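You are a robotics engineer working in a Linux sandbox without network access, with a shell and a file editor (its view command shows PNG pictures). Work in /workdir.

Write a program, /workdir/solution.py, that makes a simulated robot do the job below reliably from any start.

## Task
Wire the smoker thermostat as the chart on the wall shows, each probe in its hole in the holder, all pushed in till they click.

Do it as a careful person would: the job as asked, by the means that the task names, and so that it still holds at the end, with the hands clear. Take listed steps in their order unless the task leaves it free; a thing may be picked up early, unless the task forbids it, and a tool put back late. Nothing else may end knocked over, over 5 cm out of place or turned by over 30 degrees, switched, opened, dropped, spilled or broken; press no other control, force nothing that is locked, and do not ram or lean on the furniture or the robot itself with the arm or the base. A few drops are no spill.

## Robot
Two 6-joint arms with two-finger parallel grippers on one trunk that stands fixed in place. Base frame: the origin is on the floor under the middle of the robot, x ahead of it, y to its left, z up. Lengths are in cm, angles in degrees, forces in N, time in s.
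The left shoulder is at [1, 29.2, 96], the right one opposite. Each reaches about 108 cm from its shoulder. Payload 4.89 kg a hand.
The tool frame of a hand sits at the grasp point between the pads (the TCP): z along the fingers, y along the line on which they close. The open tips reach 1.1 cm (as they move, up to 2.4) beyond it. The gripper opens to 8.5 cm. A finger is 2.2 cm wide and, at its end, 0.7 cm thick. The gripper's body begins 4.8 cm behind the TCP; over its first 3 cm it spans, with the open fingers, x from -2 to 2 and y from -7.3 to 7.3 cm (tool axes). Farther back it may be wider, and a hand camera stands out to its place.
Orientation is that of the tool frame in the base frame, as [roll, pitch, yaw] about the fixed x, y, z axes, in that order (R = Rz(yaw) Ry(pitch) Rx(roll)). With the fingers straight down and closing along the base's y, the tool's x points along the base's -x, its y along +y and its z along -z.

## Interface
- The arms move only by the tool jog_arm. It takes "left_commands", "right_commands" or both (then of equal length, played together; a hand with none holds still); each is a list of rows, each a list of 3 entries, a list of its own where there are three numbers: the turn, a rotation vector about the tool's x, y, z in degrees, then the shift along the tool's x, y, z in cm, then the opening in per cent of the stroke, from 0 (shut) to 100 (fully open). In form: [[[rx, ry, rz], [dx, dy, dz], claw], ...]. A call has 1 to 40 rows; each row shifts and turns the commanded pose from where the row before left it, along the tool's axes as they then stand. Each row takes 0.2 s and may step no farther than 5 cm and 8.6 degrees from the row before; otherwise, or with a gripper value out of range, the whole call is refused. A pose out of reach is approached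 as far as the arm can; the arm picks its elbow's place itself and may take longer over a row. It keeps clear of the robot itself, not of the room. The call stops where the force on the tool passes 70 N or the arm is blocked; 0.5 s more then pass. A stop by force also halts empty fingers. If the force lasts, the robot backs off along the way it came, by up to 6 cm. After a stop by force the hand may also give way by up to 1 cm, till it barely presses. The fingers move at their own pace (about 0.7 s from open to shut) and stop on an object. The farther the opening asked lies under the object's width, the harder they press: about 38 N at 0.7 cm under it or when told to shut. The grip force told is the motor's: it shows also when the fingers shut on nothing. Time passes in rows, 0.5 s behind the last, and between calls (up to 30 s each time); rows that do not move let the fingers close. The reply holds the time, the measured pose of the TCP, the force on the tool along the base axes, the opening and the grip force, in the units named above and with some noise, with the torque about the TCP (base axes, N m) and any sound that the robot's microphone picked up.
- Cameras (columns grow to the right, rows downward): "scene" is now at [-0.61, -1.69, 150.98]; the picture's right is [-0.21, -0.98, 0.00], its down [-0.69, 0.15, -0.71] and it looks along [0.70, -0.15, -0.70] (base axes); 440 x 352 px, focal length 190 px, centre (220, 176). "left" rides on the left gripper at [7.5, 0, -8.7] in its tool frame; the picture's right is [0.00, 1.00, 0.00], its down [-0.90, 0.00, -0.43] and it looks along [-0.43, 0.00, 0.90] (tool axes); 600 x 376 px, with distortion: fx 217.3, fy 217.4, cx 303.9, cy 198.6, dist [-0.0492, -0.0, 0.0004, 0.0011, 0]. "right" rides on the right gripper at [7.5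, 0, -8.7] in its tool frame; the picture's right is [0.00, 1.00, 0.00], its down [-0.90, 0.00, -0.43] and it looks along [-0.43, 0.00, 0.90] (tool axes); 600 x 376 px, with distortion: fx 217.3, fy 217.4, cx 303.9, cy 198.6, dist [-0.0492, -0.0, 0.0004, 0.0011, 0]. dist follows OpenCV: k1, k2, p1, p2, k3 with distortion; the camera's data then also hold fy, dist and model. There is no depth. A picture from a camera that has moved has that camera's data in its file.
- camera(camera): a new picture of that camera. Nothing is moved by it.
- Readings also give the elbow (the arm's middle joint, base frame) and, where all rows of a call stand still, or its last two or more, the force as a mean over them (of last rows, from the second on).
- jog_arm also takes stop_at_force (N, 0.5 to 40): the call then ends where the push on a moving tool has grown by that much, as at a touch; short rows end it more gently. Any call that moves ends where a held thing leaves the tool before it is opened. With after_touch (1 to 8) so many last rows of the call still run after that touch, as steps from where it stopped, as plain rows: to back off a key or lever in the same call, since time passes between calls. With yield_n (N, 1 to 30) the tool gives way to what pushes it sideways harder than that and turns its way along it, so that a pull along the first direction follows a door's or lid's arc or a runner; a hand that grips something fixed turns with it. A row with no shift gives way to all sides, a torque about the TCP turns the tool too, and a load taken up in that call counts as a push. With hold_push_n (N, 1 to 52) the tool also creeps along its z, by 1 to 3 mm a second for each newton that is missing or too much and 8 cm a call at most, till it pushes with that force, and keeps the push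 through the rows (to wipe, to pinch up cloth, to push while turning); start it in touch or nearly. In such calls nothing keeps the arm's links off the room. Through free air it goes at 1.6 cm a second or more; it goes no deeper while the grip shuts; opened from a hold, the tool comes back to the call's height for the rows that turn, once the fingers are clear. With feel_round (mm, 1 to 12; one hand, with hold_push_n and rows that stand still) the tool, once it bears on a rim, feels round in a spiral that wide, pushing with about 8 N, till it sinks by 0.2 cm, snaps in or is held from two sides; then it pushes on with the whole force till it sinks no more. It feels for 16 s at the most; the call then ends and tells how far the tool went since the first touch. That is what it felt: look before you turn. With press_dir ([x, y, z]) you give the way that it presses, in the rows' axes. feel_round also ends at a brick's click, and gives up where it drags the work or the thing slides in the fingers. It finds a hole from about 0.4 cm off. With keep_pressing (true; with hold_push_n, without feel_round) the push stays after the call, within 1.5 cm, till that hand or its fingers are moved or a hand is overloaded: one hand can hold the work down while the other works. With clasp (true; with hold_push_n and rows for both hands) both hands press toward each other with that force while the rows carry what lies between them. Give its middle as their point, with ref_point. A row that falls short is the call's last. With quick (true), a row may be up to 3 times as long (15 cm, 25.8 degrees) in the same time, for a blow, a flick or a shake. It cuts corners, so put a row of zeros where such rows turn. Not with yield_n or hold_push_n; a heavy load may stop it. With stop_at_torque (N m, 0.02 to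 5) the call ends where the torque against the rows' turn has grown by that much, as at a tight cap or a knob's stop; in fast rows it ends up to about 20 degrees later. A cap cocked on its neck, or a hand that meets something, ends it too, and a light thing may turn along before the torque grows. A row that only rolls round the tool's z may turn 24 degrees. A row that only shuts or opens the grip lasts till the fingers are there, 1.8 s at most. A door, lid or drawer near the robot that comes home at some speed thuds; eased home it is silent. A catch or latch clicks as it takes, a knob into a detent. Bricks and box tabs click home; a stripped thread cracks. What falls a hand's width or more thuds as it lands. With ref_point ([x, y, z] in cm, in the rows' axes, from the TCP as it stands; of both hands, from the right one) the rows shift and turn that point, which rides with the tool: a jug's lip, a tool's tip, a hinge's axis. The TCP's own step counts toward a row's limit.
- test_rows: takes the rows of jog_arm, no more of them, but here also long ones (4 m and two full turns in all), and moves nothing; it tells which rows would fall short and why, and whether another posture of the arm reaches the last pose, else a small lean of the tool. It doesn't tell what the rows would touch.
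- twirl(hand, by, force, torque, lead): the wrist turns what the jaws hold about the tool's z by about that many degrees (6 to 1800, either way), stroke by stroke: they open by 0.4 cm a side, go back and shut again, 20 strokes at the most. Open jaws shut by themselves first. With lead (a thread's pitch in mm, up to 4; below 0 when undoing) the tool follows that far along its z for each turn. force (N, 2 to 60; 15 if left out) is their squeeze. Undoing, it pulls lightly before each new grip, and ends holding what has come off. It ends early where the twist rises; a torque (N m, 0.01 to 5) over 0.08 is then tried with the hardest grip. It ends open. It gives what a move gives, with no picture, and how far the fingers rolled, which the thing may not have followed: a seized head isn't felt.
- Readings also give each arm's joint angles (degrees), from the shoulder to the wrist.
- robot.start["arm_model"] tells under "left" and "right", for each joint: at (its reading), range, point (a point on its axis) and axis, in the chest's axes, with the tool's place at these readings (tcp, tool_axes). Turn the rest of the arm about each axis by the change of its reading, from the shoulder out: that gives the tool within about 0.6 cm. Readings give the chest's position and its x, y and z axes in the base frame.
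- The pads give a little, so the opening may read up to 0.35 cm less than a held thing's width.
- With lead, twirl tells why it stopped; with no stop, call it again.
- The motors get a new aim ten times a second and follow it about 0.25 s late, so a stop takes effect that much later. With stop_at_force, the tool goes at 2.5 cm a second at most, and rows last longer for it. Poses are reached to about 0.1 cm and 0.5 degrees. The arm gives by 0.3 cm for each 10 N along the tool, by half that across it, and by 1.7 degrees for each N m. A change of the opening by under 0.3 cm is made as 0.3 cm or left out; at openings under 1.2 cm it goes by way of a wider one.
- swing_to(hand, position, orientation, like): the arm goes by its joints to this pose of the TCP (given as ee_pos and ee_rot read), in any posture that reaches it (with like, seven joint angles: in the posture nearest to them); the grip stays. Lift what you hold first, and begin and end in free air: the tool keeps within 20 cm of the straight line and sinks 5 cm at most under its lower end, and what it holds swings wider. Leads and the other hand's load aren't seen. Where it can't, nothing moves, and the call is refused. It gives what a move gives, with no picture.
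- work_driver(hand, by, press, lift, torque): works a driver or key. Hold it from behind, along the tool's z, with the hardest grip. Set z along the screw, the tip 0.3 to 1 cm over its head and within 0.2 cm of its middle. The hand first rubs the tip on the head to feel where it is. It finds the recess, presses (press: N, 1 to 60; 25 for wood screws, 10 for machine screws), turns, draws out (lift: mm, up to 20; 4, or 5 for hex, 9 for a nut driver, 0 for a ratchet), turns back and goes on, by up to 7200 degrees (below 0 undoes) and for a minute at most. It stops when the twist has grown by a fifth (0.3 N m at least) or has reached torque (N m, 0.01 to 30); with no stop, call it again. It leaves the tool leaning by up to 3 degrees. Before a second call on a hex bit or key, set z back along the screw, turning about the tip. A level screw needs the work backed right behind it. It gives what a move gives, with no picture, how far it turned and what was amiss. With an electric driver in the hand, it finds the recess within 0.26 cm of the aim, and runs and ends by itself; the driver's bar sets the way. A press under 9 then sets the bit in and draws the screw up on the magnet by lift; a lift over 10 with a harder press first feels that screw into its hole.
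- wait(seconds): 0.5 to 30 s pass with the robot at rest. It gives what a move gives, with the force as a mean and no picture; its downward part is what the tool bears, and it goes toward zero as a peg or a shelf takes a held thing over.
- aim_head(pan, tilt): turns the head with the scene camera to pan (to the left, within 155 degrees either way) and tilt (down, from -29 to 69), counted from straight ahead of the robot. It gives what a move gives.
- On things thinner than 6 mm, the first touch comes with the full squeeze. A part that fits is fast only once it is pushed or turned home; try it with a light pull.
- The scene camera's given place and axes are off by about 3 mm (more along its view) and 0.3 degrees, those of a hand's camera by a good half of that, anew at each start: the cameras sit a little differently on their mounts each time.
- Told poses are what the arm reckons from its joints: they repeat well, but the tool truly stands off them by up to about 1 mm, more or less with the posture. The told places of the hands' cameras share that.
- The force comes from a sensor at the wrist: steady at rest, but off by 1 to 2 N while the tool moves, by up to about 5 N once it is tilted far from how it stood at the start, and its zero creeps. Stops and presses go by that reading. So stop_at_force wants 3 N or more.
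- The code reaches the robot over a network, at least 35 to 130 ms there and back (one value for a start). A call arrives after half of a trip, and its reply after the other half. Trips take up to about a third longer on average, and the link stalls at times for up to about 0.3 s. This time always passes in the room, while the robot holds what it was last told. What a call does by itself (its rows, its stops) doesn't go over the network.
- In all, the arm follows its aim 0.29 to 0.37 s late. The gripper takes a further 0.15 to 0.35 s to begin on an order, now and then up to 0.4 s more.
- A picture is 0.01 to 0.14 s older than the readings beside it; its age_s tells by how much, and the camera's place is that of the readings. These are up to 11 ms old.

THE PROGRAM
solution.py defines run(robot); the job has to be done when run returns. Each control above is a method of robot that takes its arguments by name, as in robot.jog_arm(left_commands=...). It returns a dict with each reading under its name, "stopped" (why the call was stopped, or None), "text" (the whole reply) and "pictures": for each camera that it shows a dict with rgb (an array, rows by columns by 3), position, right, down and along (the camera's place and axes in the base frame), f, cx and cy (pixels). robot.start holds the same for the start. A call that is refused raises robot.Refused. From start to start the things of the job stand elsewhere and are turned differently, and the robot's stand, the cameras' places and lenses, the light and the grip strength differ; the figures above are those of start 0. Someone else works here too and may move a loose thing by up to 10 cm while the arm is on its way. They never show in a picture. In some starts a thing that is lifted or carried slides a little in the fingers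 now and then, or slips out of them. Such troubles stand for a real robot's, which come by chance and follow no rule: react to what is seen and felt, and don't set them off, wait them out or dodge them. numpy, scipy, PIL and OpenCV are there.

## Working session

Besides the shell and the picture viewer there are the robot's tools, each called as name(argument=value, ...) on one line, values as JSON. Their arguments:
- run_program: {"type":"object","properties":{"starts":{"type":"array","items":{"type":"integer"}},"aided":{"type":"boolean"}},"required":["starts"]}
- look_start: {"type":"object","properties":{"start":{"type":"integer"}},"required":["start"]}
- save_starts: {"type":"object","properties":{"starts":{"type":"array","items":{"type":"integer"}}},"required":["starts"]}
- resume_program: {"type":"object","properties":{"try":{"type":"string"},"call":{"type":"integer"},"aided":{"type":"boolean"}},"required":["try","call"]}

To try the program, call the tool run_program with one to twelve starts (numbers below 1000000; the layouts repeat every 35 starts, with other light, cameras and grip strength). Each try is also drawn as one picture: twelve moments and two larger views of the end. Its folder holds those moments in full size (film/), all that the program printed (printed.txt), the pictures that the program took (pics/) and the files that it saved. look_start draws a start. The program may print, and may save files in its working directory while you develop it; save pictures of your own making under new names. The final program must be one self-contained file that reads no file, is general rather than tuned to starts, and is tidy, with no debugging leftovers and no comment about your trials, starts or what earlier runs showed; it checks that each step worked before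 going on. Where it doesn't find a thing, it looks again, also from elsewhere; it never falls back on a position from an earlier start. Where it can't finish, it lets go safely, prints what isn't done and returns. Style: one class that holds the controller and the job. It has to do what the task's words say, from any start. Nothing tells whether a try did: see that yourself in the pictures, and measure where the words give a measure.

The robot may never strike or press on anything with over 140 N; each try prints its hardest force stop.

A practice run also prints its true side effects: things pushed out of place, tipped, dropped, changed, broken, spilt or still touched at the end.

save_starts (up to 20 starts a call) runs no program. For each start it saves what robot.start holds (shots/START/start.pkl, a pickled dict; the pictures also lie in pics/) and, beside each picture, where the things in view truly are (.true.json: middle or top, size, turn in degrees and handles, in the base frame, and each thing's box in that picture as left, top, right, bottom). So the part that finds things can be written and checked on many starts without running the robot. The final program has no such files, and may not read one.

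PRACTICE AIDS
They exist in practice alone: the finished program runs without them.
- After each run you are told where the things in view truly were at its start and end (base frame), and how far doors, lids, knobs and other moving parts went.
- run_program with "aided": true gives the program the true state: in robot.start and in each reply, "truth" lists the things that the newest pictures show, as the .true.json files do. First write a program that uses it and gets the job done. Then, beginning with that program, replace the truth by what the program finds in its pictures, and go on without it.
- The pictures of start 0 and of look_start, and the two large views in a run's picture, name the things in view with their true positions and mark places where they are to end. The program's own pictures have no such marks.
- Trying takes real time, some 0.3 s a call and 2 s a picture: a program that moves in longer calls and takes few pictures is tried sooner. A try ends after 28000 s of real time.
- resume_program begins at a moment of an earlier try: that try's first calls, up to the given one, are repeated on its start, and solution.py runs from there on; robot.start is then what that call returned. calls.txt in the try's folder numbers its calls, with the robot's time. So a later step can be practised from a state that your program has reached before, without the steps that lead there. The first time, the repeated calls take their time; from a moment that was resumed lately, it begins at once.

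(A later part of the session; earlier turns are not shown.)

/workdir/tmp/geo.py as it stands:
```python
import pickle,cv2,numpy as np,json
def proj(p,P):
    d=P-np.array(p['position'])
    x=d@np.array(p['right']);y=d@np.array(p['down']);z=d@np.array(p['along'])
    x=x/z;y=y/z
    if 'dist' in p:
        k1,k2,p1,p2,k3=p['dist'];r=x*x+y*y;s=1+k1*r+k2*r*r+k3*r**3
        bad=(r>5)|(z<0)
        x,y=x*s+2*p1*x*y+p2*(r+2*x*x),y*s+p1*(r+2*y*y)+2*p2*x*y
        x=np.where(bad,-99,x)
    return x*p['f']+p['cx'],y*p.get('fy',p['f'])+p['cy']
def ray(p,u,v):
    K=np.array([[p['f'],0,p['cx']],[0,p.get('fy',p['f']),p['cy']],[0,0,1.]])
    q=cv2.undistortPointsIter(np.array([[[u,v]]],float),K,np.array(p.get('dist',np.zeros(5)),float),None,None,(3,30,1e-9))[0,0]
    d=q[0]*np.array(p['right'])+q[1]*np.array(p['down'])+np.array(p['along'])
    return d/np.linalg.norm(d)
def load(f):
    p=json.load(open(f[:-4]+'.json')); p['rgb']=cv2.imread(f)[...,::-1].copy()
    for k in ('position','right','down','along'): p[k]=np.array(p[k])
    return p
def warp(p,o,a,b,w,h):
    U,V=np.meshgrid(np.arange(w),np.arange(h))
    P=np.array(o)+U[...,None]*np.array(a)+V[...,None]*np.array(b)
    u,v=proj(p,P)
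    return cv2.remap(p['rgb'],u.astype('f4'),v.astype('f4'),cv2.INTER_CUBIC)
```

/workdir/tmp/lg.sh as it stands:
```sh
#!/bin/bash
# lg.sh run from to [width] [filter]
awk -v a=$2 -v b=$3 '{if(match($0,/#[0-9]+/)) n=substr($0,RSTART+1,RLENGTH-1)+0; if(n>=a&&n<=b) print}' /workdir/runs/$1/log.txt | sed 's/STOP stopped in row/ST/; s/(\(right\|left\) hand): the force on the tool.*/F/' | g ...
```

run_program(starts=[18,34,6,1,2,3,4,5,7,8,9,10], aided=true)

```text
start 18: the program ran to its end; ended at 1005 s after 444 calls; force stops 0; side effects: none; picture: runs/027_start18/film.png
truly, at the start (base frame, cm): black lead middle [67.2, 11.1, 74.3]; black plug middle [77.0, 11.9, 74.7], turned -101.0 degrees; black plug middle [76.1, 6.8, 74.7], turned -101.0 degrees; white lead middle [65.8, -3.6, 74.3]; white plug middle [74.9, -0.5, 74.7], turned -85.0 degrees; white plug middle [75.6, -5.5, 74.7], turned -88.0 degrees; red lead middle [60.6, -9.6, 74.4]; red plug middle [70.9, -10.3, 74.7], turned -107.0 degrees; red probe middle [69.8, -15.5, 74.7], turned -108.0 degrees; blue lead middle [61.4, -25.0, 74.4]; blue plug middle [70.7, -20.6, 74.7], turned -78.0 degrees; blue probe middle [72.1, -25.6, 74.7], turned -80.0 degrees; yellow lead middle [57.3, -33.2, 74.3]; yellow plug middle [67.2, -31.4, 74.8], turned -98.0 degrees; yellow probe middle [67.7, -36.8, 74.7], turned -92.0 degrees; drip pan middle [48.2, 35.2, 76.1], turned 0.0 degrees
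truly, at the end (base frame, cm): black lead middle [73.0, 2.4, 76.8]; black plug middle [81.5, 12.0, 79.0], turned -90.0 degrees; black plug middle [81.5, -6.4, 79.0], turned -90.0 degrees; white lead middle [72.5, -4.1, 76.4]; white plug middle [81.5, 1.8, 79.0], turned -90.0 degrees; white plug middle [81.5, -10.2, 79.0], turned -90.0 degrees; red lead middle [73.7, -23.3, 76.4]; red plug middle [81.7, -14.0, 79.0], turned -90.0 degrees; red probe middle [83.5, -32.2, 79.0], turned -90.0 degrees; blue lead middle [73.8, -27.2, 76.5]; blue plug middle [81.7, -17.8, 79.0], turned -90.0 degrees; blue probe middle [83.5, -36.4, 79.0], turned -90.0 degrees; yellow lead middle [74.4, -26.9, 77.1]; yellow plug middle [81.7, -21.6, 79.0], turned -89.0 degrees; yellow probe middle [83.5, -28.0, 79.0], turned -90.0 degrees; drip pan middle [48.2, 35.2, 76.1], turned 0.0 degrees
blue lead: pushed into HOLDER C
blue lead: pushed into FLAT
red lead: pushed into HOLDER B
red lead: pushed into PIT
yellow lead: pushed into POINT
yellow lead: pushed into HOLDER A
white lead: pushed into BLOWER
white lead: pushed into FAN
black lead: pushed into POWER
black lead: pushed into BATTERY
all five leads are wired
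calls 444 pics 87 clock 1004.8

start 34: the program ran to its end; ended at 968 s after 438 calls; force stops 0; side effects: none; picture: runs/027_start34/film.png
truly, at the start (base frame, cm): black lead middle [60.7, 13.0, 74.1]; black plug middle [71.2, 14.1, 74.7], turned -90.0 degrees; black plug middle [69.0, 9.7, 74.7], turned -97.0 degrees; white lead middle [64.7, 1.1, 74.2]; white plug middle [74.5, 2.8, 74.7], turned -86.0 degrees; white plug middle [73.8, -2.2, 74.7], turned -99.0 degrees; red lead middle [67.2, -18.1, 74.5]; red plug middle [75.5, -12.1, 74.7], turned -67.0 degrees; red probe middle [78.0, -16.7, 74.7], turned -71.0 degrees; blue lead middle [67.3, -20.1, 74.3]; blue plug middle [77.2, -23.3, 74.7], turned -121.0 degrees; blue probe middle [74.7, -27.8, 74.7], turned -121.0 degrees; yellow lead middle [73.6, -34.4, 74.3]; yellow plug middle [84.0, -34.8, 74.7], turned -106.0 degrees; yellow probe middle [82.8, -39.9, 74.7], turned -106.0 degrees; drip pan middle [53.2, 35.2, 76.1], turned 0.0 degrees
truly, at the end (base frame, cm): black lead middle [77.9, 2.6, 76.9]; black plug middle [86.5, 12.0, 79.0], turned -90.0 degrees; white lead middle [77.5, -4.0, 76.4]; white plug middle [86.5, 1.8, 79.0], turned -90.0 degrees; red lead middle [79.0, -22.2, 77.5]; red probe middle [88.5, -32.2, 79.0], turned 90.0 degrees; blue lead middle [79.6, -27.6, 75.9]; blue probe middle [88.5, -36.4, 79.0], turned -90.0 degrees; yellow lead middle [77.5, -25.2, 77.6]; yellow probe middle [88.5, -28.0, 79.0], turned -90.0 degrees; drip pan middle [53.2, 35.2, 76.1], turned 0.0 degrees; cooking grate middle [70.3, 38.2, 75.9], turned -90.0 degrees; heat baffle middle [57.3, 55.2, 77.2], turned 0.0 degrees; peppered brisket piece middle [50.1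, 55.5, 76.0], turned 0.0 degrees
blue lead: pushed into FLAT
blue lead: pushed into HOLDER C
red lead: pushed into HOLDER B
red lead: pushed into PIT
yellow lead: pushed into POINT
yellow lead: pushed into HOLDER A
white lead: pushed into BLOWER
white lead: pushed into FAN
black lead: pushed into POWER
black lead: pushed into BATTERY
all five leads are wired
calls 438 pics 84 clock 968.5

start 6: the program ran to its end; ended at 829 s after 373 calls; force stops 0; side effects: none; picture: runs/027_start6/film.png
truly, at the start (base frame, cm): black lead middle [67.9, 9.2, 74.4]; black plug middle [77.7, 9.5, 74.7], turned -104.0 degrees; black plug middle [76.7, 4.6, 74.7], turned -107.0 degrees; white lead middle [73.4, 4.0, 74.3]; white plug middle [83.2, 4.6, 74.7], turned -102.0 degrees; white plug middle [82.2, -0.5, 74.7], turned -102.0 degrees; red lead middle [67.1, -19.0, 74.3]; red plug middle [74.9, -12.2, 74.7], turned -63.0 degrees; red probe middle [77.6, -16.7, 74.7], turned -63.0 degrees; blue lead middle [71.1, -31.4, 74.3]; blue plug middle [77.9, -23.6, 74.7], turned -55.0 degrees; blue probe middle [81.1, -27.6, 74.7], turned -55.0 degrees; yellow lead middle [69.0, -39.4, 74.4]; yellow plug middle [78.8, -36.7, 74.7], turned -91.0 degrees; yellow probe middle [79.6, -41.9, 74.7], turned -87.0 degrees
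truly, at the end (base frame, cm): black lead middle [78.0, -2.1, 76.6]; black plug middle [86.5, 7.0, 79.0], turned -90.0 degrees; white lead middle [77.5, -8.9, 76.3]; white plug middle [86.5, -3.2, 79.0], turned -90.0 degrees; red lead middle [78.6, -28.6, 76.9]; red probe middle [88.5, -37.2, 79.0], turned -90.0 degrees; blue lead middle [78.6, -32.5, 76.8]; yellow lead middle [77.6, -30.2, 76.9]; yellow plug middle [86.7, -26.6, 78.9], turned -90.0 degrees; yellow probe middle [88.5, -33.0, 79.0], turned -90.0 degrees; drip pan middle [53.2, 30.2, 76.1], turned 0.0 degrees; peppered brisket piece middle [50.1, 50.5, 76.0], turned 0.0 degrees; heat baffle middle [57.3, 50.2, 77.2], turned 0.0 degrees; cooking grate middle [70.3, 33.2, 75.9], turned -90.0 degrees
blue lead: pushed into HOLDER C
blue lead: pushed into FLAT
red lead: pushed into HOLDER B
red lead: pushed into PIT
yellow lead: pushed into POINT
yellow lead: pushed into HOLDER A
white lead: pushed into FAN
white lead: pushed into BLOWER
black lead: pushed into BATTERY
black lead: pushed into POWER
all five leads are wired
calls 373 pics 75 clock 829.3

start 1: the program ran to its end; ended at 824 s after 369 calls; force stops 0; side effects: none; picture: runs/027_start1/film.png
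truly, at the start (base frame, cm): black lead middle [66.9, 18.8, 74.3]; black plug middle [76.0, 15.1, 74.7], turned -127.0 degrees; black plug middle [72.9, 11.0, 74.7], turned -127.0 degrees; white lead middle [68.8, -2.9, 74.4]; white plug middle [76.8, 2.5, 74.7], turned -70.0 degrees; white plug middle [78.7, -2.3, 74.7], turned -70.0 degrees; red lead middle [67.0, -6.4, 74.3]; red probe middle [74.7, -13.8, 74.7], turned -120.0 degrees; blue lead middle [66.8, -24.9, 74.3]; blue plug middle [77.0, -23.0, 74.7], turned -93.0 degrees; blue probe middle [77.0, -28.2, 74.7], turned -93.0 degrees; yellow lead middle [71.3, -41.3, 74.3]; yellow plug middle [81.3, -39.0, 74.7], turned -91.0 degrees; yellow probe middle [81.6, -44.2, 74.7], turned -91.0 degrees; drip pan middle [53.2, 35.2, 76.1], turned 0.0 degrees
truly, at the end (base frame, cm): black lead middle [77.9, 2.7, 76.9]; black plug middle [86.5, 12.0, 79.0], turned -90.0 degrees; white lead middle [77.7, -4.4, 76.2]; white plug middle [86.5, 1.8, 79.0], turned -90.0 degrees; red lead middle [78.7, -23.4, 76.5]; red probe middle [88.5, -32.2, 79.0], turned -90.0 degrees; blue lead middle [78.7, -27.2, 76.4]; blue probe middle [88.5, -36.4, 79.0], turned -90.0 degrees; yellow lead middle [77.7, -25.1, 76.9]; yellow probe middle [88.5, -28.0, 79.0], turned -90.0 degrees; drip pan middle [53.2, 35.2, 76.1], turned 0.0 degrees; cooking grate middle [70.3, 38.2, 75.9], turned -90.0 degrees; heat baffle middle [57.3, 55.2, 77.2], turned 0.0 degrees; peppered brisket piece middle [50.1, 55.5, 76.0], turned 0.0 degrees
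blue lead: pushed into FLAT
blue lead: pushed into HOLDER C
red lead: pushed into HOLDER B
red lead: pushed into PIT
yellow lead: pushed into POINT
yellow lead: pushed into HOLDER A
white lead: pushed into BLOWER
white lead: pushed into FAN
black lead: pushed into POWER
black lead: pushed into BATTERY
all five leads are wired
calls 369 pics 75 clock 824.2

start 2: the program ran to its end; ended at 808 s after 360 calls; force stops 0; side effects: none; picture: runs/027_start2/film.png
truly, at the start (base frame, cm): black lead middle [64.8, 12.2, 74.2]; black plug middle [74.6, 13.7, 74.7], turned -97.0 degrees; black plug middle [74.0, 8.5, 74.7], turned -97.0 degrees; white lead middle [67.7, -1.4, 74.3]; white plug middle [76.6, 2.7, 74.7], turned -79.0 degrees; white plug middle [77.6, -1.9, 74.7], turned -82.0 degrees; red lead middle [66.6, -10.4, 74.3]; red plug middle [77.0, -8.9, 74.7], turned -95.0 degrees; red probe middle [76.5, -14.1, 74.7], turned -98.0 degrees; blue lead middle [63.1, -18.1, 74.4]; blue plug middle [73.4, -18.6, 74.7], turned -107.0 degrees; blue probe middle [72.2, -23.6, 74.7], turned -108.0 degrees; yellow lead middle [72.5, -27.4, 74.5]; yellow plug middle [83.2, -28.7, 74.7], turned -126.0 degrees; yellow probe middle [80.4, -33.1, 74.7], turned -126.0 degrees; drip pan middle [53.2, 35.2, 76.1], turned 0.0 degrees
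truly, at the end (base frame, cm): black lead middle [78.0, 2.7, 76.7]; black plug middle [86.5, 12.0, 79.0], turned -90.0 degrees; white lead middle [77.5, -4.2, 76.4]; white plug middle [86.5, 1.8, 79.0], turned -90.0 degrees; red lead middle [79.5, -24.1, 76.1]; red probe middle [88.5, -32.2, 79.0], turned -90.0 degrees; blue lead middle [78.7, -27.6, 76.7]; blue probe middle [88.5, -36.4, 79.0], turned -90.0 degrees; yellow lead middle [78.2, -27.5, 77.5]; yellow probe middle [88.5, -28.0, 79.0], turned -90.0 degrees; drip pan middle [53.2, 35.2, 76.1], turned 0.0 degrees; cooking grate middle [70.3, 38.2, 75.9], turned -90.0 degrees; heat baffle middle [57.3, 55.2, 77.2], turned 0.0 degrees; peppered brisket piece middle [50.1, 55.5, 76.0], turned 0.0 degrees
blue lead: pushed into HOLDER C
blue lead: pushed into FLAT
red lead: pushed into HOLDER B
red lead: pushed into PIT
yellow lead: pushed into POINT
yellow lead: pushed into HOLDER A
white lead: pushed into FAN
white lead: pushed into BLOWER
black lead: pushed into POWER
black lead: pushed into BATTERY
all five leads are wired
calls 360 pics 74 clock 807.5

start 3: the program ran to its end; ended at 900 s after 406 calls; force stops 0; side effects: none; picture: runs/027_start3/film.png
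truly, at the start (base frame, cm): black lead middle [61.6, 12.9, 74.1]; black plug middle [71.4, 12.9, 74.7], turned -105.0 degrees; black plug middle [70.1, 8.0, 74.7], turned -105.0 degrees; white lead middle [69.0, -3.1, 74.4]; white plug middle [77.6, 2.1, 74.7], turned -74.0 degrees; white plug middle [78.7, -3.1, 74.7], turned -79.0 degrees; red lead middle [71.2, -8.0, 74.3]; red plug middle [81.5, -7.5, 74.7], turned -101.0 degrees; red probe middle [80.8, -12.6, 74.7], turned -101.0 degrees; blue lead middle [70.2, -28.4, 74.3]; blue plug middle [78.3, -22.0, 74.7], turned -65.0 degrees; blue probe middle [80.7, -26.5, 74.7], turned -65.0 degrees; yellow lead middle [66.4, -34.1, 74.4]; yellow plug middle [76.6, -33.1, 74.7], turned -99.0 degrees; yellow probe middle [76.3, -38.3, 74.7], turned -97.0 degrees; drip pan middle [53.2, 35.2, 76.1], turned 0.0 degrees
truly, at the end (base frame, cm): black lead middle [77.9, 2.7, 77.0]; black plug middle [86.5, 12.0, 79.0], turned -90.0 degrees; white lead middle [77.4, -4.2, 76.7]; white plug middle [86.5, 1.8, 79.0], turned -90.0 degrees; red lead middle [78.6, -23.6, 76.8]; red probe middle [88.5, -32.2, 79.0], turned -90.0 degrees; blue lead middle [78.6, -27.2, 76.6]; blue probe middle [88.5, -36.4, 79.0], turned -90.0 degrees; yellow lead middle [77.6, -25.2, 76.9]; yellow probe middle [88.5, -28.0, 79.0], turned -90.0 degrees; drip pan middle [53.2, 35.2, 76.1], turned 0.0 degrees; cooking grate middle [70.3, 38.2, 75.9], turned -90.0 degrees; heat baffle middle [57.3, 55.2, 77.2], turned 0.0 degrees; peppered brisket piece middle [50.1, 55.5, 76.0], turned 0.0 degrees
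blue lead: pushed into FLAT
blue lead: pushed into HOLDER C
red lead: pushed into HOLDER B
red lead: pushed into PIT
yellow lead: pushed into POINT
yellow lead: pushed into HOLDER A
white lead: pushed into FAN
white lead: pushed into BLOWER
black lead: pushed into POWER
black lead: pushed into BATTERY
all five leads are wired
calls 406 pics 81 clock 899.9

start 4: the program ran to its end; ended at 1177 s after 497 calls; force stops 0; side effects: none; picture: runs/027_start4/film.png
truly, at the start (base frame, cm): black lead middle [69.4, 7.0, 74.2]; black plug middle [76.4, 13.3, 74.7], turned -57.0 degrees; black plug middle [79.3, 9.0, 74.7], turned -57.0 degrees; white lead middle [62.2, 0.6, 74.2]; white plug middle [73.9, 2.8, 74.7], turned -77.0 degrees; white plug middle [69.1, -4.1, 74.7], turned -103.0 degrees; red lead middle [68.5, -10.0, 74.3]; red plug middle [78.8, -8.6, 74.7], turned -92.0 degrees; red probe middle [78.4, -13.8, 74.7], turned -98.0 degrees; blue lead middle [66.6, -29.9, 74.3]; blue plug middle [75.2, -24.2, 74.7], turned -70.0 degrees; blue probe middle [77.3, -29.0, 74.7], turned -70.0 degrees; yellow lead middle [73.4, -31.9, 74.9]; yellow plug middle [83.4, -34.5, 74.7], turned -115.0 degrees; yellow probe middle [81.5, -39.3, 74.7], turned -115.0 degrees; drip pan middle [53.2, 35.2, 76.1], turned 0.0 degrees
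truly, at the end (base frame, cm): black lead middle [78.0, 3.0, 76.8]; black plug middle [86.5, 12.0, 79.0], turned -90.0 degrees; white lead middle [77.4, -4.2, 76.6]; white plug middle [86.5, 1.8, 79.0], turned -90.0 degrees; red lead middle [78.6, -22.6, 76.6]; red probe middle [88.5, -32.2, 79.0], turned -90.0 degrees; blue lead middle [78.7, -27.3, 76.4]; blue probe middle [88.5, -36.4, 79.0], turned -90.0 degrees; yellow lead middle [77.6, -24.0, 76.7]; yellow probe middle [88.5, -28.0, 79.0], turned -90.0 degrees; drip pan middle [53.2, 35.2, 76.1], turned 0.0 degrees; cooking grate middle [70.3, 38.2, 75.9], turned -90.0 degrees; heat baffle middle [57.3, 55.2, 77.2], turned 0.0 degrees; peppered brisket piece middle [50.1, 55.5, 76.0], turned 0.0 degrees
blue lead: pushed into FLAT
blue lead: pushed into HOLDER C
red lead: pushed into HOLDER B
red lead: pushed into PIT
yellow lead: pushed into POINT
yellow lead: pushed into HOLDER A
white lead: pushed into FAN
white lead: pushed into BLOWER
black lead: pushed into POWER
black lead: pushed into BATTERY
all five leads are wired
calls 497 pics 87 clock 1176.9

start 5: the program ran to its end; ended at 994 s after 430 calls; force stops 0; side effects: none; picture: runs/027_start5/film.png
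truly, at the start (base frame, cm): black lead middle [61.5, 13.1, 74.3]; black plug middle [71.3, 13.1, 74.7], turned -106.0 degrees; black plug middle [69.9, 8.1, 74.7], turned -106.0 degrees; white lead middle [60.1, -1.4, 74.3]; white plug middle [69.0, 2.7, 74.7], turned -81.0 degrees; white plug middle [69.9, -2.4, 74.7], turned -81.0 degrees; red lead middle [59.2, -14.1, 74.3]; red plug middle [67.9, -8.6, 74.7], turned -71.0 degrees; red probe middle [69.8, -13.4, 74.7], turned -71.0 degrees; blue lead middle [54.8, -23.3, 74.3]; blue plug middle [64.9, -21.0, 74.7], turned -91.0 degrees; blue probe middle [65.1, -26.2, 74.7], turned -91.0 degrees; yellow lead middle [55.9, -35.4, 74.3]; yellow plug middle [66.2, -36.0, 74.7], turned -107.0 degrees; yellow probe middle [65.0, -41.0, 74.7], turned -107.0 degrees; chimney cap middle [74.7, 28.5, 76.6], turned -90.0 degrees
truly, at the end (base frame, cm): black lead middle [67.9, 2.9, 77.0]; black plug middle [76.5, 12.0, 79.0], turned -90.0 degrees; black plug middle [76.4, -6.4, 79.1], turned -91.0 degrees; white lead middle [67.4, -4.2, 76.6]; white plug middle [76.5, 1.8, 79.0], turned -90.0 degrees; white plug middle [76.5, -10.2, 79.0], turned -90.0 degrees; red lead middle [68.5, -23.6, 77.0]; red plug middle [76.7, -14.0, 79.0], turned -90.0 degrees; red probe middle [78.5, -32.2, 79.0], turned -90.0 degrees; blue lead middle [68.4, -27.1, 77.1]; blue plug middle [76.7, -17.8, 79.0], turned -90.0 degrees; blue probe middle [78.5, -36.4, 79.0], turned -90.0 degrees; yellow lead middle [67.6, -25.2, 77.1]; yellow plug middle [76.7, -21.6, 79.0], turned -90.0 degrees; yellow probe middle [78.5, -28.0, 79.0], turned -90.0 degrees; drip pan middle [43.2, 35.2, 76.1], turned 0.0 degrees
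blue lead: pushed into FLAT
blue lead: pushed into HOLDER C
red lead: pushed into HOLDER B
red lead: pushed into PIT
yellow lead: pushed into POINT
yellow lead: pushed into HOLDER A
white lead: pushed into FAN
white lead: pushed into BLOWER
black lead: pushed into BATTERY
black lead: pushed into POWER
all five leads are wired
calls 430 pics 83 clock 994.4

start 7: the program ran to its end; ended at 842 s after 391 calls; force stops 0; side effects: none; picture: runs/027_start7/film.png
truly, at the start (base frame, cm): black lead middle [63.3, 14.5, 74.3]; black plug middle [73.1, 15.2, 74.7], turned -101.0 degrees; black plug middle [72.1, 10.1, 74.7], turned -101.0 degrees; white lead middle [60.0, 4.3, 74.2]; white plug middle [69.8, 4.0, 74.7], turned -107.0 degrees; white plug middle [68.3, -1.0, 74.7], turned -107.0 degrees; red lead middle [65.1, -14.8, 74.3]; red plug middle [75.3, -13.0, 74.7], turned -94.0 degrees; red probe middle [75.3, -18.2, 74.7], turned -94.0 degrees; blue lead middle [64.9, -24.2, 74.3]; blue plug middle [75.7, -24.0, 74.7], turned -99.0 degrees; blue probe middle [73.9, -29.0, 74.7], turned -103.0 degrees; yellow lead middle [65.2, -34.0, 74.3]; yellow plug middle [75.1, -37.6, 74.7], turned -117.0 degrees; yellow probe middle [72.3, -41.7, 74.7], turned -125.0 degrees; drip pan middle [48.2, 35.2, 76.1], turned 0.0 degrees
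truly, at the end (base frame, cm): black lead middle [73.0, 2.7, 76.8]; black plug middle [81.5, 12.0, 79.0], turned -90.0 degrees; black plug middle [81.5, -6.4, 79.0], turned -90.0 degrees; white lead middle [72.4, -4.3, 76.5]; white plug middle [81.5, 1.8, 79.0], turned -90.0 degrees; white plug middle [81.5, -10.2, 79.0], turned -90.0 degrees; red lead middle [73.6, -23.5, 76.6]; red plug middle [81.7, -14.0, 79.0], turned -90.0 degrees; red probe middle [83.5, -32.2, 79.0], turned -90.0 degrees; blue lead middle [73.7, -27.5, 76.6]; blue plug middle [81.7, -17.8, 79.0], turned -90.0 degrees; blue probe middle [83.5, -36.4, 79.0], turned -90.0 degrees; yellow lead middle [72.8, -25.4, 76.6]; yellow plug middle [81.7, -21.6, 79.0], turned -90.0 degrees; yellow probe middle [83.5, -28.0, 79.0], turned -90.0 degrees; drip pan middle [48.2, 35.2, 76.1], turned 0.0 degrees
blue lead: pushed into HOLDER C
blue lead: pushed into FLAT
red lead: pushed into HOLDER B
red lead: pushed into PIT
yellow lead: pushed into POINT
yellow lead: pushed into HOLDER A
white lead: pushed into FAN
white lead: pushed into BLOWER
black lead: pushed into POWER
black lead: pushed into BATTERY
all five leads are wired
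calls 391 pics 82 clock 841.7

start 8: the program ran to its end; ended at 1010 s after 450 calls; force stops 0; side effects: none; picture: runs/027_start8/film.png
truly, at the start (base frame, cm): black lead middle [63.7, 10.8, 74.3]; black plug middle [73.1, 7.7, 74.7], turned -123.0 degrees; black plug middle [70.2, 3.4, 74.7], turned -124.0 degrees; white lead middle [68.3, 2.2, 74.3]; white plug middle [77.9, 0.2, 74.7], turned -117.0 degrees; white plug middle [75.6, -4.4, 74.7], turned -117.0 degrees; red lead middle [67.7, -13.9, 74.3]; red plug middle [78.0, -14.2, 74.7], turned -105.0 degrees; red probe middle [77.0, -19.3, 74.7], turned -105.0 degrees; blue lead middle [61.1, -26.4, 74.3]; blue plug middle [71.5, -25.9, 74.7], turned -101.0 degrees; blue probe middle [70.8, -31.1, 74.7], turned -101.0 degrees; yellow lead middle [55.4, -41.3, 74.1]; yellow plug middle [64.8, -36.8, 74.7], turned -78.0 degrees; yellow probe middle [66.1, -41.8, 74.7], turned -78.0 degrees
truly, at the end (base frame, cm): black lead middle [73.0, -2.1, 76.8]; black plug middle [81.5, 7.0, 79.0], turned -90.0 degrees; white lead middle [72.5, -8.9, 76.3]; white plug middle [81.5, -3.2, 79.0], turned -90.0 degrees; red lead middle [73.7, -29.0, 76.8]; red probe middle [83.5, -37.2, 79.0], turned -90.0 degrees; blue lead middle [73.6, -32.2, 76.6]; yellow lead middle [72.7, -30.3, 76.9]; yellow plug middle [81.7, -26.6, 79.0], turned -90.0 degrees; yellow probe middle [83.5, -33.0, 79.0], turned -90.0 degrees; drip pan middle [48.2, 30.2, 76.1], turned 0.0 degrees; heat baffle middle [52.3, 50.2, 77.2], turned 0.0 degrees; cooking grate middle [65.3, 33.2, 75.9], turned -90.0 degrees; peppered brisket piece middle [45.1, 50.5, 76.0], turned 0.0 degrees; lid thermometer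 middle [79.7, 30.2, 76.7], turned -90.0 degrees; chimney cap middle [79.7, 23.5, 76.6], turned -90.0 degrees
blue lead: pushed into FLAT
blue lead: pushed into HOLDER C
red lead: pushed into HOLDER B
red lead: pushed into PIT
yellow lead: pushed into POINT
yellow lead: pushed into HOLDER A
white lead: pushed into BLOWER
white lead: pushed into FAN
black lead: pushed into BATTERY
black lead: pushed into POWER
all five leads are wired
calls 450 pics 93 clock 1009.7

start 9: the program ran to its end; ended at 849 s after 388 calls; force stops 0; side effects: none; picture: runs/027_start9/film.png
truly, at the start (base frame, cm): black lead middle [73.7, 15.7, 74.3]; black plug middle [83.3, 13.4, 74.7], turned -119.0 degrees; black plug middle [80.8, 8.9, 74.7], turned -119.0 degrees; white lead middle [71.1, 5.8, 74.3]; white plug middle [80.3, 2.3, 74.7], turned -126.0 degrees; white plug middle [77.3, -1.9, 74.7], turned -126.0 degrees; red lead middle [68.1, -19.5, 74.4]; red plug middle [74.9, -11.8, 74.7], turned -54.0 degrees; red probe middle [78.2, -15.7, 74.7], turned -56.0 degrees; blue lead middle [68.7, -22.5, 74.4]; blue plug middle [79.1, -23.4, 74.7], turned -106.0 degrees; blue probe middle [77.5, -28.5, 74.7], turned -110.0 degrees; yellow lead middle [76.4, -47.1, 74.3]; yellow plug middle [84.2, -40.4, 74.7], turned -63.0 degrees; yellow probe middle [86.8, -44.8, 74.7], turned -63.0 degrees; drip pan middle [53.2, 35.2, 76.1], turned 0.0 degrees
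truly, at the end (base frame, cm): black lead middle [78.0, 2.6, 76.7]; black plug middle [86.5, 12.0, 79.0], turned -90.0 degrees; white lead middle [77.4, -4.2, 76.4]; white plug middle [86.5, 1.8, 79.0], turned -90.0 degrees; red lead middle [79.8, -24.1, 76.0]; red probe middle [88.5, -32.1, 79.0], turned -90.0 degrees; blue lead middle [78.9, -27.2, 76.2]; blue probe middle [88.5, -36.4, 79.0], turned -90.0 degrees; yellow lead middle [77.9, -23.5, 76.5]; yellow probe middle [88.5, -28.0, 79.0], turned -90.0 degrees; drip pan middle [53.2, 35.2, 76.1], turned 0.0 degrees; cooking grate middle [70.3, 38.2, 75.9], turned -90.0 degrees; heat baffle middle [57.3, 55.2, 77.2], turned 0.0 degrees; peppered brisket piece middle [50.1, 55.5, 76.0], turned 0.0 degrees
blue lead: pushed into FLAT
blue lead: pushed into HOLDER C
red lead: pushed into HOLDER B
red lead: pushed into PIT
yellow lead: pushed into POINT
yellow lead: pushed into HOLDER A
white lead: pushed into FAN
white lead: pushed into BLOWER
black lead: pushed into POWER
black lead: pushed into BATTERY
all five leads are wired
calls 388 pics 80 clock 848.9

start 10: the program ran to its end; ended at 710 s after 346 calls; force stops 0; side effects: none; picture: runs/027_start10/film.png
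truly, at the start (base frame, cm): black lead middle [61.0, 8.6, 74.3]; black plug middle [68.9, 14.4, 74.7], turned -69.0 degrees; black plug middle [70.8, 9.5, 74.7], turned -69.0 degrees; white lead middle [56.6, -5.4, 74.3]; white plug middle [65.5, -1.1, 74.7], turned -80.0 degrees; white plug middle [66.4, -6.2, 74.7], turned -80.0 degrees; red lead middle [59.8, -17.3, 74.3]; red plug middle [68.3, -11.5, 74.7], turned -69.0 degrees; red probe middle [70.5, -16.2, 74.7], turned -69.0 degrees; blue lead middle [61.6, -22.3, 74.4]; blue plug middle [71.8, -23.6, 74.7], turned -111.0 degrees; blue probe middle [70.2, -28.6, 74.7], turned -111.0 degrees; yellow lead middle [60.3, -38.6, 74.3]; yellow plug middle [70.7, -38.8, 74.7], turned -105.0 degrees; yellow probe middle [69.7, -43.8, 74.7], turned -105.0 degrees; chimney cap middle [74.7, 28.5, 76.6], turned -90.0 degrees
truly, at the end (base frame, cm): black lead middle [67.9, 2.7, 76.9]; black plug middle [76.5, 12.0, 79.0], turned -90.0 degrees; black plug middle [76.5, -6.4, 79.0], turned -90.0 degrees; white lead middle [67.5, -4.0, 76.4]; white plug middle [76.5, 1.8, 79.0], turned -90.0 degrees; white plug middle [76.5, -10.2, 79.0], turned -90.0 degrees; red lead middle [69.7, -24.8, 76.6]; red plug middle [76.7, -14.0, 79.0], turned -89.0 degrees; red probe middle [78.5, -32.2, 79.0], turned -90.0 degrees; blue lead middle [69.2, -27.1, 76.2]; blue plug middle [76.7, -17.8, 79.0], turned -89.0 degrees; blue probe middle [78.5, -36.4, 79.0], turned -90.0 degrees; yellow lead middle [67.9, -23.3, 76.6]; yellow plug middle [76.7, -21.6, 79.0], turned -90.0 degrees; yellow probe middle [78.5, -28.0, 79.0], turned -89.0 degrees; drip pan middle [43.2, 35.2, 76.1], turned 0.0 degrees
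blue lead: pushed into FLAT
blue lead: pushed into HOLDER C
red lead: pushed into PIT
red lead: pushed into HOLDER B
yellow lead: pushed into POINT
yellow lead: pushed into HOLDER A
white lead: pushed into BLOWER
white lead: pushed into FAN
black lead: pushed into POWER
black lead: pushed into BATTERY
all five leads are wired
calls 346 pics 72 clock 710.1
```

```bash
cd /workdir; python3 tmp/sum.py 027 | sed "s/\['all five leads are wired', //" | cut -c1-460
```

```text
027_start1 | room | blu DROP#36 FLA(h-3)x0FAIL#38 FLA(h-8) C(h-48) | red B(h-31)x3 PIT(h61) | yel POI(h0) A(h-64) | whi DROP#210 FAN(h89)x0FAIL#212 BLO(h78) drag#251 drag#269 FAN(h-63 e2.5 c)x3 | bla POW(h-37) BAT(h65) | insp == 'calls 369 pics 75 clock 824.2']
027_start10 | room | blu FLA(h-20) C(h-24) | red PIT(h51) feel#120 B(h65 c) | yel POI(h-14) DROP#165 A(h-68)x0FAIL#167 A(h-31)x1FAIL#188 put#188 A(h-37) | whi DROP#233 BLO(h11)x0FAIL#235 BLO(h-17) FAN(h-38) | bla POW(h20) BAT(h63) | insp == 'calls 346 pics 72 clock 710.1']
027_start18 | room put#32 put#51 | blu C(h66) FLA(h66) | red DROP#122 B(h-20)x1FAIL#127 feel#154 feel#156 B(h-19)x3 PIT(h76) | yel PICK#198 put#216 feel#255 POI(h5 e2.5)x3 A(h-76) | whi BLO(h6) FAN(h-15) | bla POW(h-11) DROP#378 BAT(h46)x1FAIL#383 put#399 BAT(h41 e4.5) | insp == 'calls 444 pics 87 clock 1004.8']
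027_start2 | room put#32 put#50 | blu C(h-19) DROP#96 FLA(h60)x0FAIL#98 FLA(h15 s-15) | red B(h85 e2.5) PIT(h88) | yel POI(h-11) A(h-92 s-15) | whi FAN(h8) DROP#272 BLO(h49)x0FAIL#274 BLO(h17 s-15) | bla POW(h-7) BAT(h70) | insp == 'calls 360 pics 74 clock 807.5']
027_start3 | room put#32 put#50 | blu FLA(h26) DROP#95 C(h-24)x1FAIL#100 feel#123 C(h-49) | red DROP#147 again#151 B(h-12)FAIL#155 B(h-22) PIT(h50 s-15) | yel POI(h-11) A(h-63) | whi feel#282 FAN(h11)FAIL#285 put#285 FAN(h1) BLO(h45) | bla POW(h-15) BAT(h77) | insp P == 'calls 406 pics 81 clock 899.9']
027_start34 | room put#32 put#50 | blu FLA(h-30) C(h-58) | red B(h-17) DROP#150 again#153 PIT(h72)FAIL#157 put#174 PIT(h59) | yel POI(h-11) A(h-67) | whi DROP#276 again#279 FAN(h-9)FAIL#283 BLO(h55) put#323 FAN(h-38) | bla POW(h-7) BAT(h80) | insp P P == 'calls 438 pics 84 clock 968.5']
027_start4 | room put#32 put#50 | blu FLA(h20) C(h-47) | red B(h-9) PIT(h72) | yel POI(h-9) DROP#194 A(h-59)x0FAIL#196 snag#216 A(h-32 c)x0FAIL#216 put#216 snag#217 drag#233 drag#252 feel#304 feel#306 feel#308 A(h-18 e4.5 c)x9FAIL#310 put#310 A(h-23) | whi FAN(h-14) BLO(h60) | bla POW(h33) BAT(h70) | insp P P P P P == 'calls 497 pics 87 clock 1176.9']
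027_start5 | room put#32 put#50 | blu FLA(h-0) DROP#94 C(h-52)x0FAIL#96 feel#141 feel#143 feel#145 again#150 C(h-66 c)x9FAIL#154 C(h-39) | red B(h17) PIT(h75) | yel POI(h-10) A(h-62) | whi FAN(h9) BLO(h40) | bla DROP#344 POW(h-16)x0FAIL#346 BAT(h48) drag#384 POW(h-41) | insp P == 'calls 430 pics 83 clock 994.4']
027_start6 | room put#32 put#50 | blu C(h33) DROP#96 FLA(h65)x0FAIL#98 FLA(h37 s-15) | red feel#145 B(h26) PIT(h85) | yel again#197 POI(h-11) feel#226 A(h-64) | whi FAN(h-13) DROP#273 BLO(h28)x1FAIL#278 BLO(h4) | bla BAT(h7) POW(h-45) | insp P == 'calls 373 pics 75 clock 829.3']
027_start7 | room put#32 put#50 | blu C(h-14) FLA(h38) | red B(h-5 c) PIT(h61) | yel DROP#171 POI(h-9)x0FAIL#173 put#189 POI(h27) drag#233 DROP#253 A(h-62)x0FAIL#255 A(h-18) | whi FAN(h-18) BLO(h56) | bla POW(h-10) BAT(h63)x3 | insp == 'calls 391 pics 82 clock 841.7']
027_start8 | room put#32 put#50 | blu FLA(h-10) C(h-45) | red B(h-17) put#144 PIT(h47) | yel DROP#191 POI(h-9)x1FAIL#196 put#212 feel#241 POI(h5)FAIL#244 put#244 POI(h33 s15) put#286 feel#314 A(h-70) | whi DROP#336 FAN(h-28)x1FAIL#341 BLO(h9) FAN(h-23) | bla BAT(h-9) POW(h-47) | insp == 'calls 450 pics 93 clock 1009.7']
027_start9 | room | blu FLA(h-15) C(h-33) | red B(h73 e3.0) PIT(h90) | yel POI(h28) put#164 DROP#185 A(h-75)x0FAIL#187 A(h-26)x1FAIL#208 put#208 A(h-38)x3 | whi FAN(h-37) BLO(h30) | bla POW(h-29) DROP#331 BAT(h32 s-15)x0FAIL#333 put#348 BAT(h43) | insp == 'calls 388 pics 80 clock 848.9']
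```

```bash
cd /workdir && tmp/lg.sh 027_start3 274 286 150 'found\|look'; echo; tmp/lg.sh 027_start8 233 245 150 'found\|look'; echo; tmp/lg.sh 027_start10 170 189 190 'look'; echo; tmp/lg.sh 027_start9 192 209 190 'look'
```

```text
   . #274 t584 r n3 g6.0 p[-9.45 10.7  10.58] h11 F[0.2 0.5 0. ] op1.34  
   . #275 t587 r n5 g6.0 p[-5.52  3.85 10.58] h-0 F[-0.4  1.1  0.3] op1.34  
   . #276 t589 r n2 g6.0 p[-4.13  3.78  7.76] h-0 F[-0.3  1.3  0.1] op1.34  
  inhand FAN off [ 0.14 -0.03 -0.25] h -1.0 tilt 103
   . #278 t592 r n18 g9.0 p[-3.03  3.8   7.8 ] h0 F[-1.8  0.9  0.2] op1.34 ST 11 F
   . #279 t593 r n1 g30.0 p[-4.07  3.82  7.81] h0 F[0.  1.  0.6] op1.34  
   . #280 t594 r n1 g6.0 p[-4.05  3.81  6.55] h0 F[-0.3  1.1  0.4] op1.34  
   . #281 t597 r n18 g9.0 p[-2.81  3.82  6.37] h0 F[-2.2  0.8 -2.8] op1.34 ST 13 F
> seat #281 grip[right white->FAN at [-9.38 10.69  1.06] h-0 skew-11 t15 en0.0 covFalse flip0 behind0.0 op3.0 direct1 cost0.0] -2.6126924297889325
   . #282 t600 r n14 g30.0 p[-2.61  3.87  6.39] h-1 F[-0.6  1.  -2.7] op1.34 ST 9 F
< push_home #282 False
> ease_in #282 right
   . #283 t614 r n2 g- p[-2.6   3.85  6.48] h-1 F[-1.8  0.9 -0.2] op1.34 ST 2 (right hand): it sank and bears again, or is held from two sides; the co
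< ease_in #283 None
   . #284 t617 r n13 g30.0 p[-2.47  3.85  6.47] h-1 F[-0.6  1.1 -1. ] op1.34 ST 9 F
< push_home #284 False
< seat #284 False
   . #285 t618 r n1 g30.0 p[-5.09  3.8   6.42] h-1 F[0.  1.  0.4] op1.34  
< insert #285 False
> put_down #285 view grip[right white->FAN at [-9.38 10.69  1.06] h-0 skew-11 t15 en0.0 covFalse flip0 behind0.0 op3.0 direct1 cost0.0] (-7.5, 3.8, 0.
   . #286 t621 r n2 g6.0 p[-5.1   3.82 10.63] h-1 F[-0.3  0.7  0.1] op1.34  

   . #233 t517 r n3 g6.0 p[ -7.66 -13.5   10.96] h5 F[ 0.   0.3 -0.8] op1.37  
   . #234 t521 r n3 g6.0 p[-5.74 -7.57 10.9 ] h0 F[ 0.5 -0.8 -0.5] op1.37  
   . #235 t523 r n2 g6.0 p[-4.29 -7.62  8.09] h0 F[-0.1  0.2  0. ] op1.37  
  inhand POINT off [-0.01  0.02  0.15] h 1.0 tilt 84
   . #237 t526 r n18 g9.0 p[-3.22 -7.65  8.06] h0 F[-1.   0.2 -0.5] op1.37 ST 11 F
   . #238 t527 r n1 g30.0 p[-4.24 -7.68  8.09] h0 F[ 0.5  0.4 -0.4] op1.37  
   . #239 t528 r n1 g6.0 p[-4.32 -7.55  7.01] h-0 F[0.2 0.1 0.3] op1.37  
   . #240 t532 r n18 g9.0 p[-2.71 -7.58  7.05] h-0 F[ 3.8  0.4 -1.2] op1.37 ST 14 F
> seat #240 grip[right yellow->POINT at [ -7.38 -13.51   0.68] h0 skew-5 t8 en0.0 covFalse flip0 behind0.0 op3.0 direct1 cost1.2] -2.956791922679191
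   . #241 t534 r n14 g30.0 p[-2.56 -7.64  7.06] h-0 F[-4.1  0.2  1.3] op1.37 ST 9 F
< push_home #241 False
> ease_in #241 right
   . #242 t540 r n2 g- p[-2.55 -7.69  7.04] h-1 F[-0.7  0.  -0.3] op1.37 ST 2 (right hand): it sank and bears again, or is held from two sides; the co
< ease_in #242 None
   . #243 t543 r n13 g30.0 p[-2.52 -7.7   7.08] h-1 F[-3.7 -0.2  0.5] op1.37 ST 8 F
< push_home #243 False
< seat #243 False
   . #244 t544 r n1 g30.0 p[-5.35 -7.71  7.01] h-1 F[ 0.2  0.5 -0.7] op1.37  
< insert #244 False
> put_down #244 view grip[right yellow->POINT at [ -7.38 -13.51   0.68] h0 skew-5 t8 en0.0 covFalse flip0 behind0.0 op3.0 direct1 cost1.2] (-7.7, -7.6
   . #245 t547 r n2 g6.0 p[-5.35 -7.7  10.91] h-1 F[ 0.7 -0.1 -0.4] op1.37  

   . #170 t343 r n3 g- p[-12.04 -10.8   21.  ] h-0 F[-0.1  0.1 -0.1] op2.99  
  found end[yellow [ -7.89 -15.15   0.68] h-30 p0 m0.93 pin0.10] true pin5.0 err[-0.08 -0.14  0.08] dh0 tilt84
< search #171 (view, (end[yellow [ -7.89 -15.15   0.68] h-30 p0 m0.93 pin0.10]))
< plan #171 grip[right yellow->HOLDER A at [ -8.11 -15.03   0.68] h-30 skew0 t15 en3.0 cov? flip0 behind0.0 op2.2 direct1 cost8.6]
   . #172 t348 r n13 g- p[-8.06 -6.83 20.  ] h90 F[ 0.1 -0.1  0.2] op2.99  
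  found end[yellow [ -7.96 -15.01   0.68] h-31 p0 m0.94 pin0.14] true pin5.0 err[-0.15 -0.    0.08] dh-1 tilt84
< plan #173 grip[right yellow->HOLDER A at [ -8.18 -14.89   0.68] h-31 skew0 t15 en0.0 cov? flip0 behind0.0 op2.2 direct1 cost4.5]
   . #174 t350 r n1 g- p[-8.06 -6.85 20.02] h90 F[0.  0.  0.2] op2.20  
   . #175 t355 r n18 g- p[ -8.56 -14.65  15.43] h-31 F[-0.3  0.3  0.2] op2.20  
   . #176 t358 r n2 g5.0 p[ -8.62 -14.63   9.76] h-31 F[-0.7 -0.1  0.1] op2.20  
  found end[yellow [ -7.83 -15.24   0.68] h-30 p0 m0.91 pin0.24] true pin5.0 err[-0.01 -0.23  0.08] dh-0 tilt84
< approach #177 grip[right yellow->HOLDER A at [ -8.11 -15.     0.68] h-31 skew0 t15 en0.0 covFalse flip0 behind0.0 op2.2 direct1 cost4.5]
   . #178 t360 r n1 g5.0 p[ -8.55 -14.74   8.18] h-31 F[-0.6 -0.1  0.6] op2.20  
   . #179 t362 r n2 g5.0 p[ -8.58 -14.72   4.28] h-31 F[-0.5  0.2  0.5] op2.20  
   . #180 t364 r n7 g5.0 p[ -8.53 -14.72   2.96] h-31 F[-0.2 -0.1  2.2] op2.20 ST 7 F
   . #181 t366 r n1 g- p[ -8.55 -14.76   2.96] h-31 F[-1.1 -1.4  3.5] op1.39  
< pick #182 True
> insert #182 grip[right yellow->HOLDER A at [ -8.11 -15.     0.68] h-31 skew0 t15 en0.0 covFalse flip0 behind0.0 op2.2 direct1 cost4.5]
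   . #183 t370 r n3 g6.0 p[ -8.6  -14.8   11.24] h-31 F[-0.6 -0.5 -0.3] op1.36  
   . #184 t372 r n8 g6.0 p[ -9.64 -14.    11.2 ] h-0 F[-0.2  0.1 -0.1] op1.36  
   . #185 t374 r n2 g6.0 p[ -8.2  -13.96   8.4 ] h-0 F[-0.2 -0.1  0.5] op1.36  
  inhand HOLDER A off [-0.33  0.29 -1.22] h -7.0 tilt 57
   . #187 t378 r n18 g9.0 p[ -5.66 -13.95   8.46] h-0 F[-4.6  0.3  1.7] op1.36  
   . #188 t381 r n2 g30.0 p[ -9.09 -13.97   8.42] h-0 F[ 0.3 -0.3  0.1] op1.36  
< insert #188 False
> put_down #188 view grip[right yellow->HOLDER A at [ -8.11 -15.     0.68] h-0 skew31 t15 en0.0 covFalse flip0 behind0.0 op2.2 direct1 cost4.5] (-9.5, -14.0, 0.0) 1.0
   . #189 t382 r n1 g6.0 p[ -9.11 -13.96  11.27] h-0 F[-0.3 -0.1 -0.4] op1.36  

   . #192 t411 r n13 g- p[-7.79 -7.21 19.93] h90 F[ 0.  -0.7 -0.5] op3.00  
  found end[yellow [ -7.42 -15.75   0.68] h-26 p0 m0.94 pin0.02] true pin5.0 err[ 0.06 -0.34 -0.02] dh-2 tilt89
< plan #193 grip[right yellow->HOLDER A at [ -7.65 -15.65   0.68] h-26 skew0 t8 en0.0 cov? flip0 behind0.0 op2.2 direct1 cost8.3]
   . #194 t414 r n1 g- p[-7.8  -7.22 19.94] h90 F[-0.3 -1.2 -0.8] op2.20  
   . #195 t418 r n17 g- p[ -7.88 -15.53  15.43] h-26 F[0.4 0.1 0.1] op2.20  
   . #196 t421 r n2 g5.0 p[ -7.86 -15.5    9.62] h-26 F[-0.3 -0.2  0.3] op2.20  
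  found end[yellow [ -7.53 -15.47   0.68] h-26 p0 m0.93 pin0.29] true pin5.0 err[-0.05 -0.06 -0.02] dh-2 tilt89
< approach #197 grip[right yellow->HOLDER A at [ -7.7  -15.5    0.68] h-26 skew0 t8 en0.0 covFalse flip0 behind0.0 op2.2 direct1 cost8.3]
   . #198 t423 r n1 g5.0 p[ -7.94 -15.4    8.14] h-26 F[0.7 0.  0.1] op2.20  
   . #199 t425 r n2 g5.0 p[ -7.95 -15.37   4.24] h-26 F[-0.1 -0.6  0. ] op2.20  
   . #200 t428 r n7 g5.0 p[ -7.91 -15.37   2.8 ] h-26 F[-0.3 -0.5  3.9] op2.20  
   . #201 t429 r n1 g- p[ -7.88 -15.45   2.83] h-26 F[-0.7 -1.7  4.4] op1.40  
< pick #202 True
> insert #202 grip[right yellow->HOLDER A at [ -7.7  -15.5    0.68] h-26 skew0 t8 en0.0 covFalse flip0 behind0.0 op2.2 direct1 cost8.3]
   . #203 t434 r n3 g6.0 p[ -7.98 -15.42  11.07] h-26 F[-0.7  0.7 -0.9] op1.40  
   . #204 t436 r n7 g6.0 p[ -9.21 -14.05  11.1 ] h-0 F[ 0.5 -0.2 -0.4] op1.40  
   . #205 t438 r n2 g6.0 p[ -7.76 -14.01   8.22] h-0 F[ 0.3 -0.2 -0.6] op1.40  
  inhand HOLDER A off [-0.49  0.4  -1.37] h -12.0 tilt 52
   . #207 t442 r n18 g9.0 p[ -5.48 -13.97   8.35] h-0 F[-4.4  0.2  0.9] op1.40  
   . #208 t445 r n2 g30.0 p[ -8.63 -14.     8.28] h-0 F[ 1.2  0.2 -0.3] op1.40  
< insert #208 False
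> put_down #208 view grip[right yellow->HOLDER A at [ -7.7  -15.5    0.68] h-0 skew26 t8 en0.0 covFalse flip0 behind0.0 op2.2 direct1 cost8.3] (-9.5, -14.0, 0.0) 1.0
   . #209 t446 r n1 g6.0 p[ -8.71 -13.99  11.15] h-0 F[0.1 0.  0.2] op1.40  
```

```bash
cd /workdir && ls shots | tr '\n' ' '; ls shots/0 shots/0/pics; ls tmp/*.py | tr '\n' ' '; cat tmp/data.py; cat tmp/colchk.py; du -sh runs; df -h . | tail -1; nproc
```

```text
0 1 10 11 12 13 14 15 16 17 18 19 2 20 21 22 23 24 25 26 27 28 29 3 30 31 32 33 34 35 36 37 38 39 4 5 6 7 8 9 shots/0:
pics
start.pkl

shots/0/pics:
000_left.json
000_left.png
000_left.true.json
000_right.json
000_right.png
000_right.true.json
000_scene.json
000_scene.png
000_scene.true.json
tmp/base.py tmp/blk.py tmp/bluechk.py tmp/cal.py tmp/cal2.py tmp/cap.py tmp/col.py tmp/colchk.py tmp/cur.py tmp/data.py tmp/det.py tmp/dev.py tmp/e20.py tmp/e21.py tmp/e22.py tmp/e23.py tmp/e24.py tmp/e25.py tmp/e26.py tmp/e27.py tmp/e28.py tmp/e29.py tmp/e30.py tmp/ed1.py tmp/ed2.py tmp/edl.py tmp/feas.py tmp/feas2.py tmp/feas3.py tmp/feas4.py tmp/feas5.py tmp/feas6.py tmp/feat.py tmp/geo.py tmp/inh.py tmp/init.py tmp/insp.py tmp/kin.py tmp/main_v1.py tmp/main_v2.py tmp/main_v3.py tmp/main_v4.py tmp/main_v5.py tmp/main_v6.py tmp/main_v7.py tmp/main_v8.py tmp/main_v9.py tmp/mont.py tmp/mv2.py tmp/off.py tmp/pokes.py tmp/pv.py tmp/rect.py tmp/strad.py tmp/stress1.py tmp/stress2.py tmp/sum.py tmp/t.py tmp/t18.py tmp/t2.py tmp/top.py tmp/tr.py tmp/two.py tmp/vm.py import sys,glob,pickle,json,numpy as np
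sys.path.insert(0,'/workdir/tmp')
from geo import *
def ends(things):
    o=[]
    for t in things:
        c,k=(t['name'].split()+[''])[:2]
        if k in('plug','probe'):
            h=np.radians(t['yaw']+90); d=np.array([np.cos(h),np.sin(h),0])
            pin=round(t['size'][2]-4,1)
            o.append(dict(col=c,pin=pin,c=np.array(t['centre'])+d*(1-pin)/2,d=d,h=t['yaw']+90,tilt=t['tilt'],box='box' in t))
    return o
def station(s):
    th=[t for f in glob.glob(f'/workdir/shots/{s%35}/pics/*.true.json') for t in json.load(open(f))['things']]
    for t in th:
        ref={'drip pan':(53.2,35.2),'chimney cap':(84.7,28.5),'cooking grate':(70.3,38.2),'lid thermometer':(84.7,35.2),'fittings board':(84.7,38.2)}.get(t['name'])
        if ref: return 88.2+round(t['centre'][0]-ref[0]),-14+round(t['centre'][1]-ref[1])
    return {6:(88.2,-19),8:(83.2,-19)}.get(s%35)
def start_ends(s):
    th={}
    for f in glob.glob(f'/workdir/shots/{s%35}/pics/*.true.json'):
        for t in json.load(open(f))['things']: th[(t['name'],tuple(t['centre']))]=t
    return ends(th.values())
if __name__=='__main__':
    print({s:station(s) for s in range(35)})
import sys; sys.path.insert(0,'/workdir/tmp')
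from off import *
import cv2,glob,os,re
from multiprocessing import Pool
COL=sys.argv[1]
def te(c,T,col):
    o=[]
    if isinstance(T,dict): T=T.get('things',[])
    for t in T or []:
        cc,k=(t['name'].split()+[''])[:2]
        if k in('plug','probe') and cc==col:
            h=np.radians(t['yaw']+90); d=np.array([np.cos(h),np.sin(h),0]); pin=round(t['size'][2]-4,1)
            for sg in (1,-1): o.append(((np.array(t['centre'])+sg*d*(1-pin)/2-c.origin)@c.axes,t['yaw']+90*sg))
    return o
def job(a):
    d,i=a; c,v=loadv(d,i); c.classify(v); T=te(c,v.truth,COL); R=[]
    if not T: return R
    for e in c.find_ends([v],COL,np.array([v.eye[0]+7,v.eye[1]]),34):
        p,h=min(T,key=lambda t:np.linalg.norm(t[0]-e.place)+abs(c.wrap(e.heading-t[1]))/200)
        R.append((v.eye[2],(e.place-p)@c.direction(h),(e.place-p)@c.direction(h+90),c.wrap(e.heading-h),e.match))
    return R
J=[]
for d in sorted(glob.glob('runs/02[12]_*')):
    L=open(d+'/log.txt').read(); L=L[re.search('> wire #\d+ '+COL,L).start():]; L=L[:L.find('< wire')]
    J+=[(os.path.basename(d),int(i)) for i in re.findall(r'look v(\d+) #\d+ \w+ \[[^\]]*\]\n  found end',L)][:3]
with Pool(4) as p: R=np.array(sum(p.map(job,J),[]))
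for n,m in (('far',R[:,0]>22),('close',R[:,0]<=22)):
    r=R[m]; ok=np.hypot(r[:,1],r[:,2])<1; print(n,len(r),'bad',(~ok).sum(),'mean',r[ok,1:].mean(0),'sd',r[ok,1:].std(0),'minmatch',r[ok,4].min())
6.5G	runs
/dev/vda        252G  8.0G   74G  10% /
2
```

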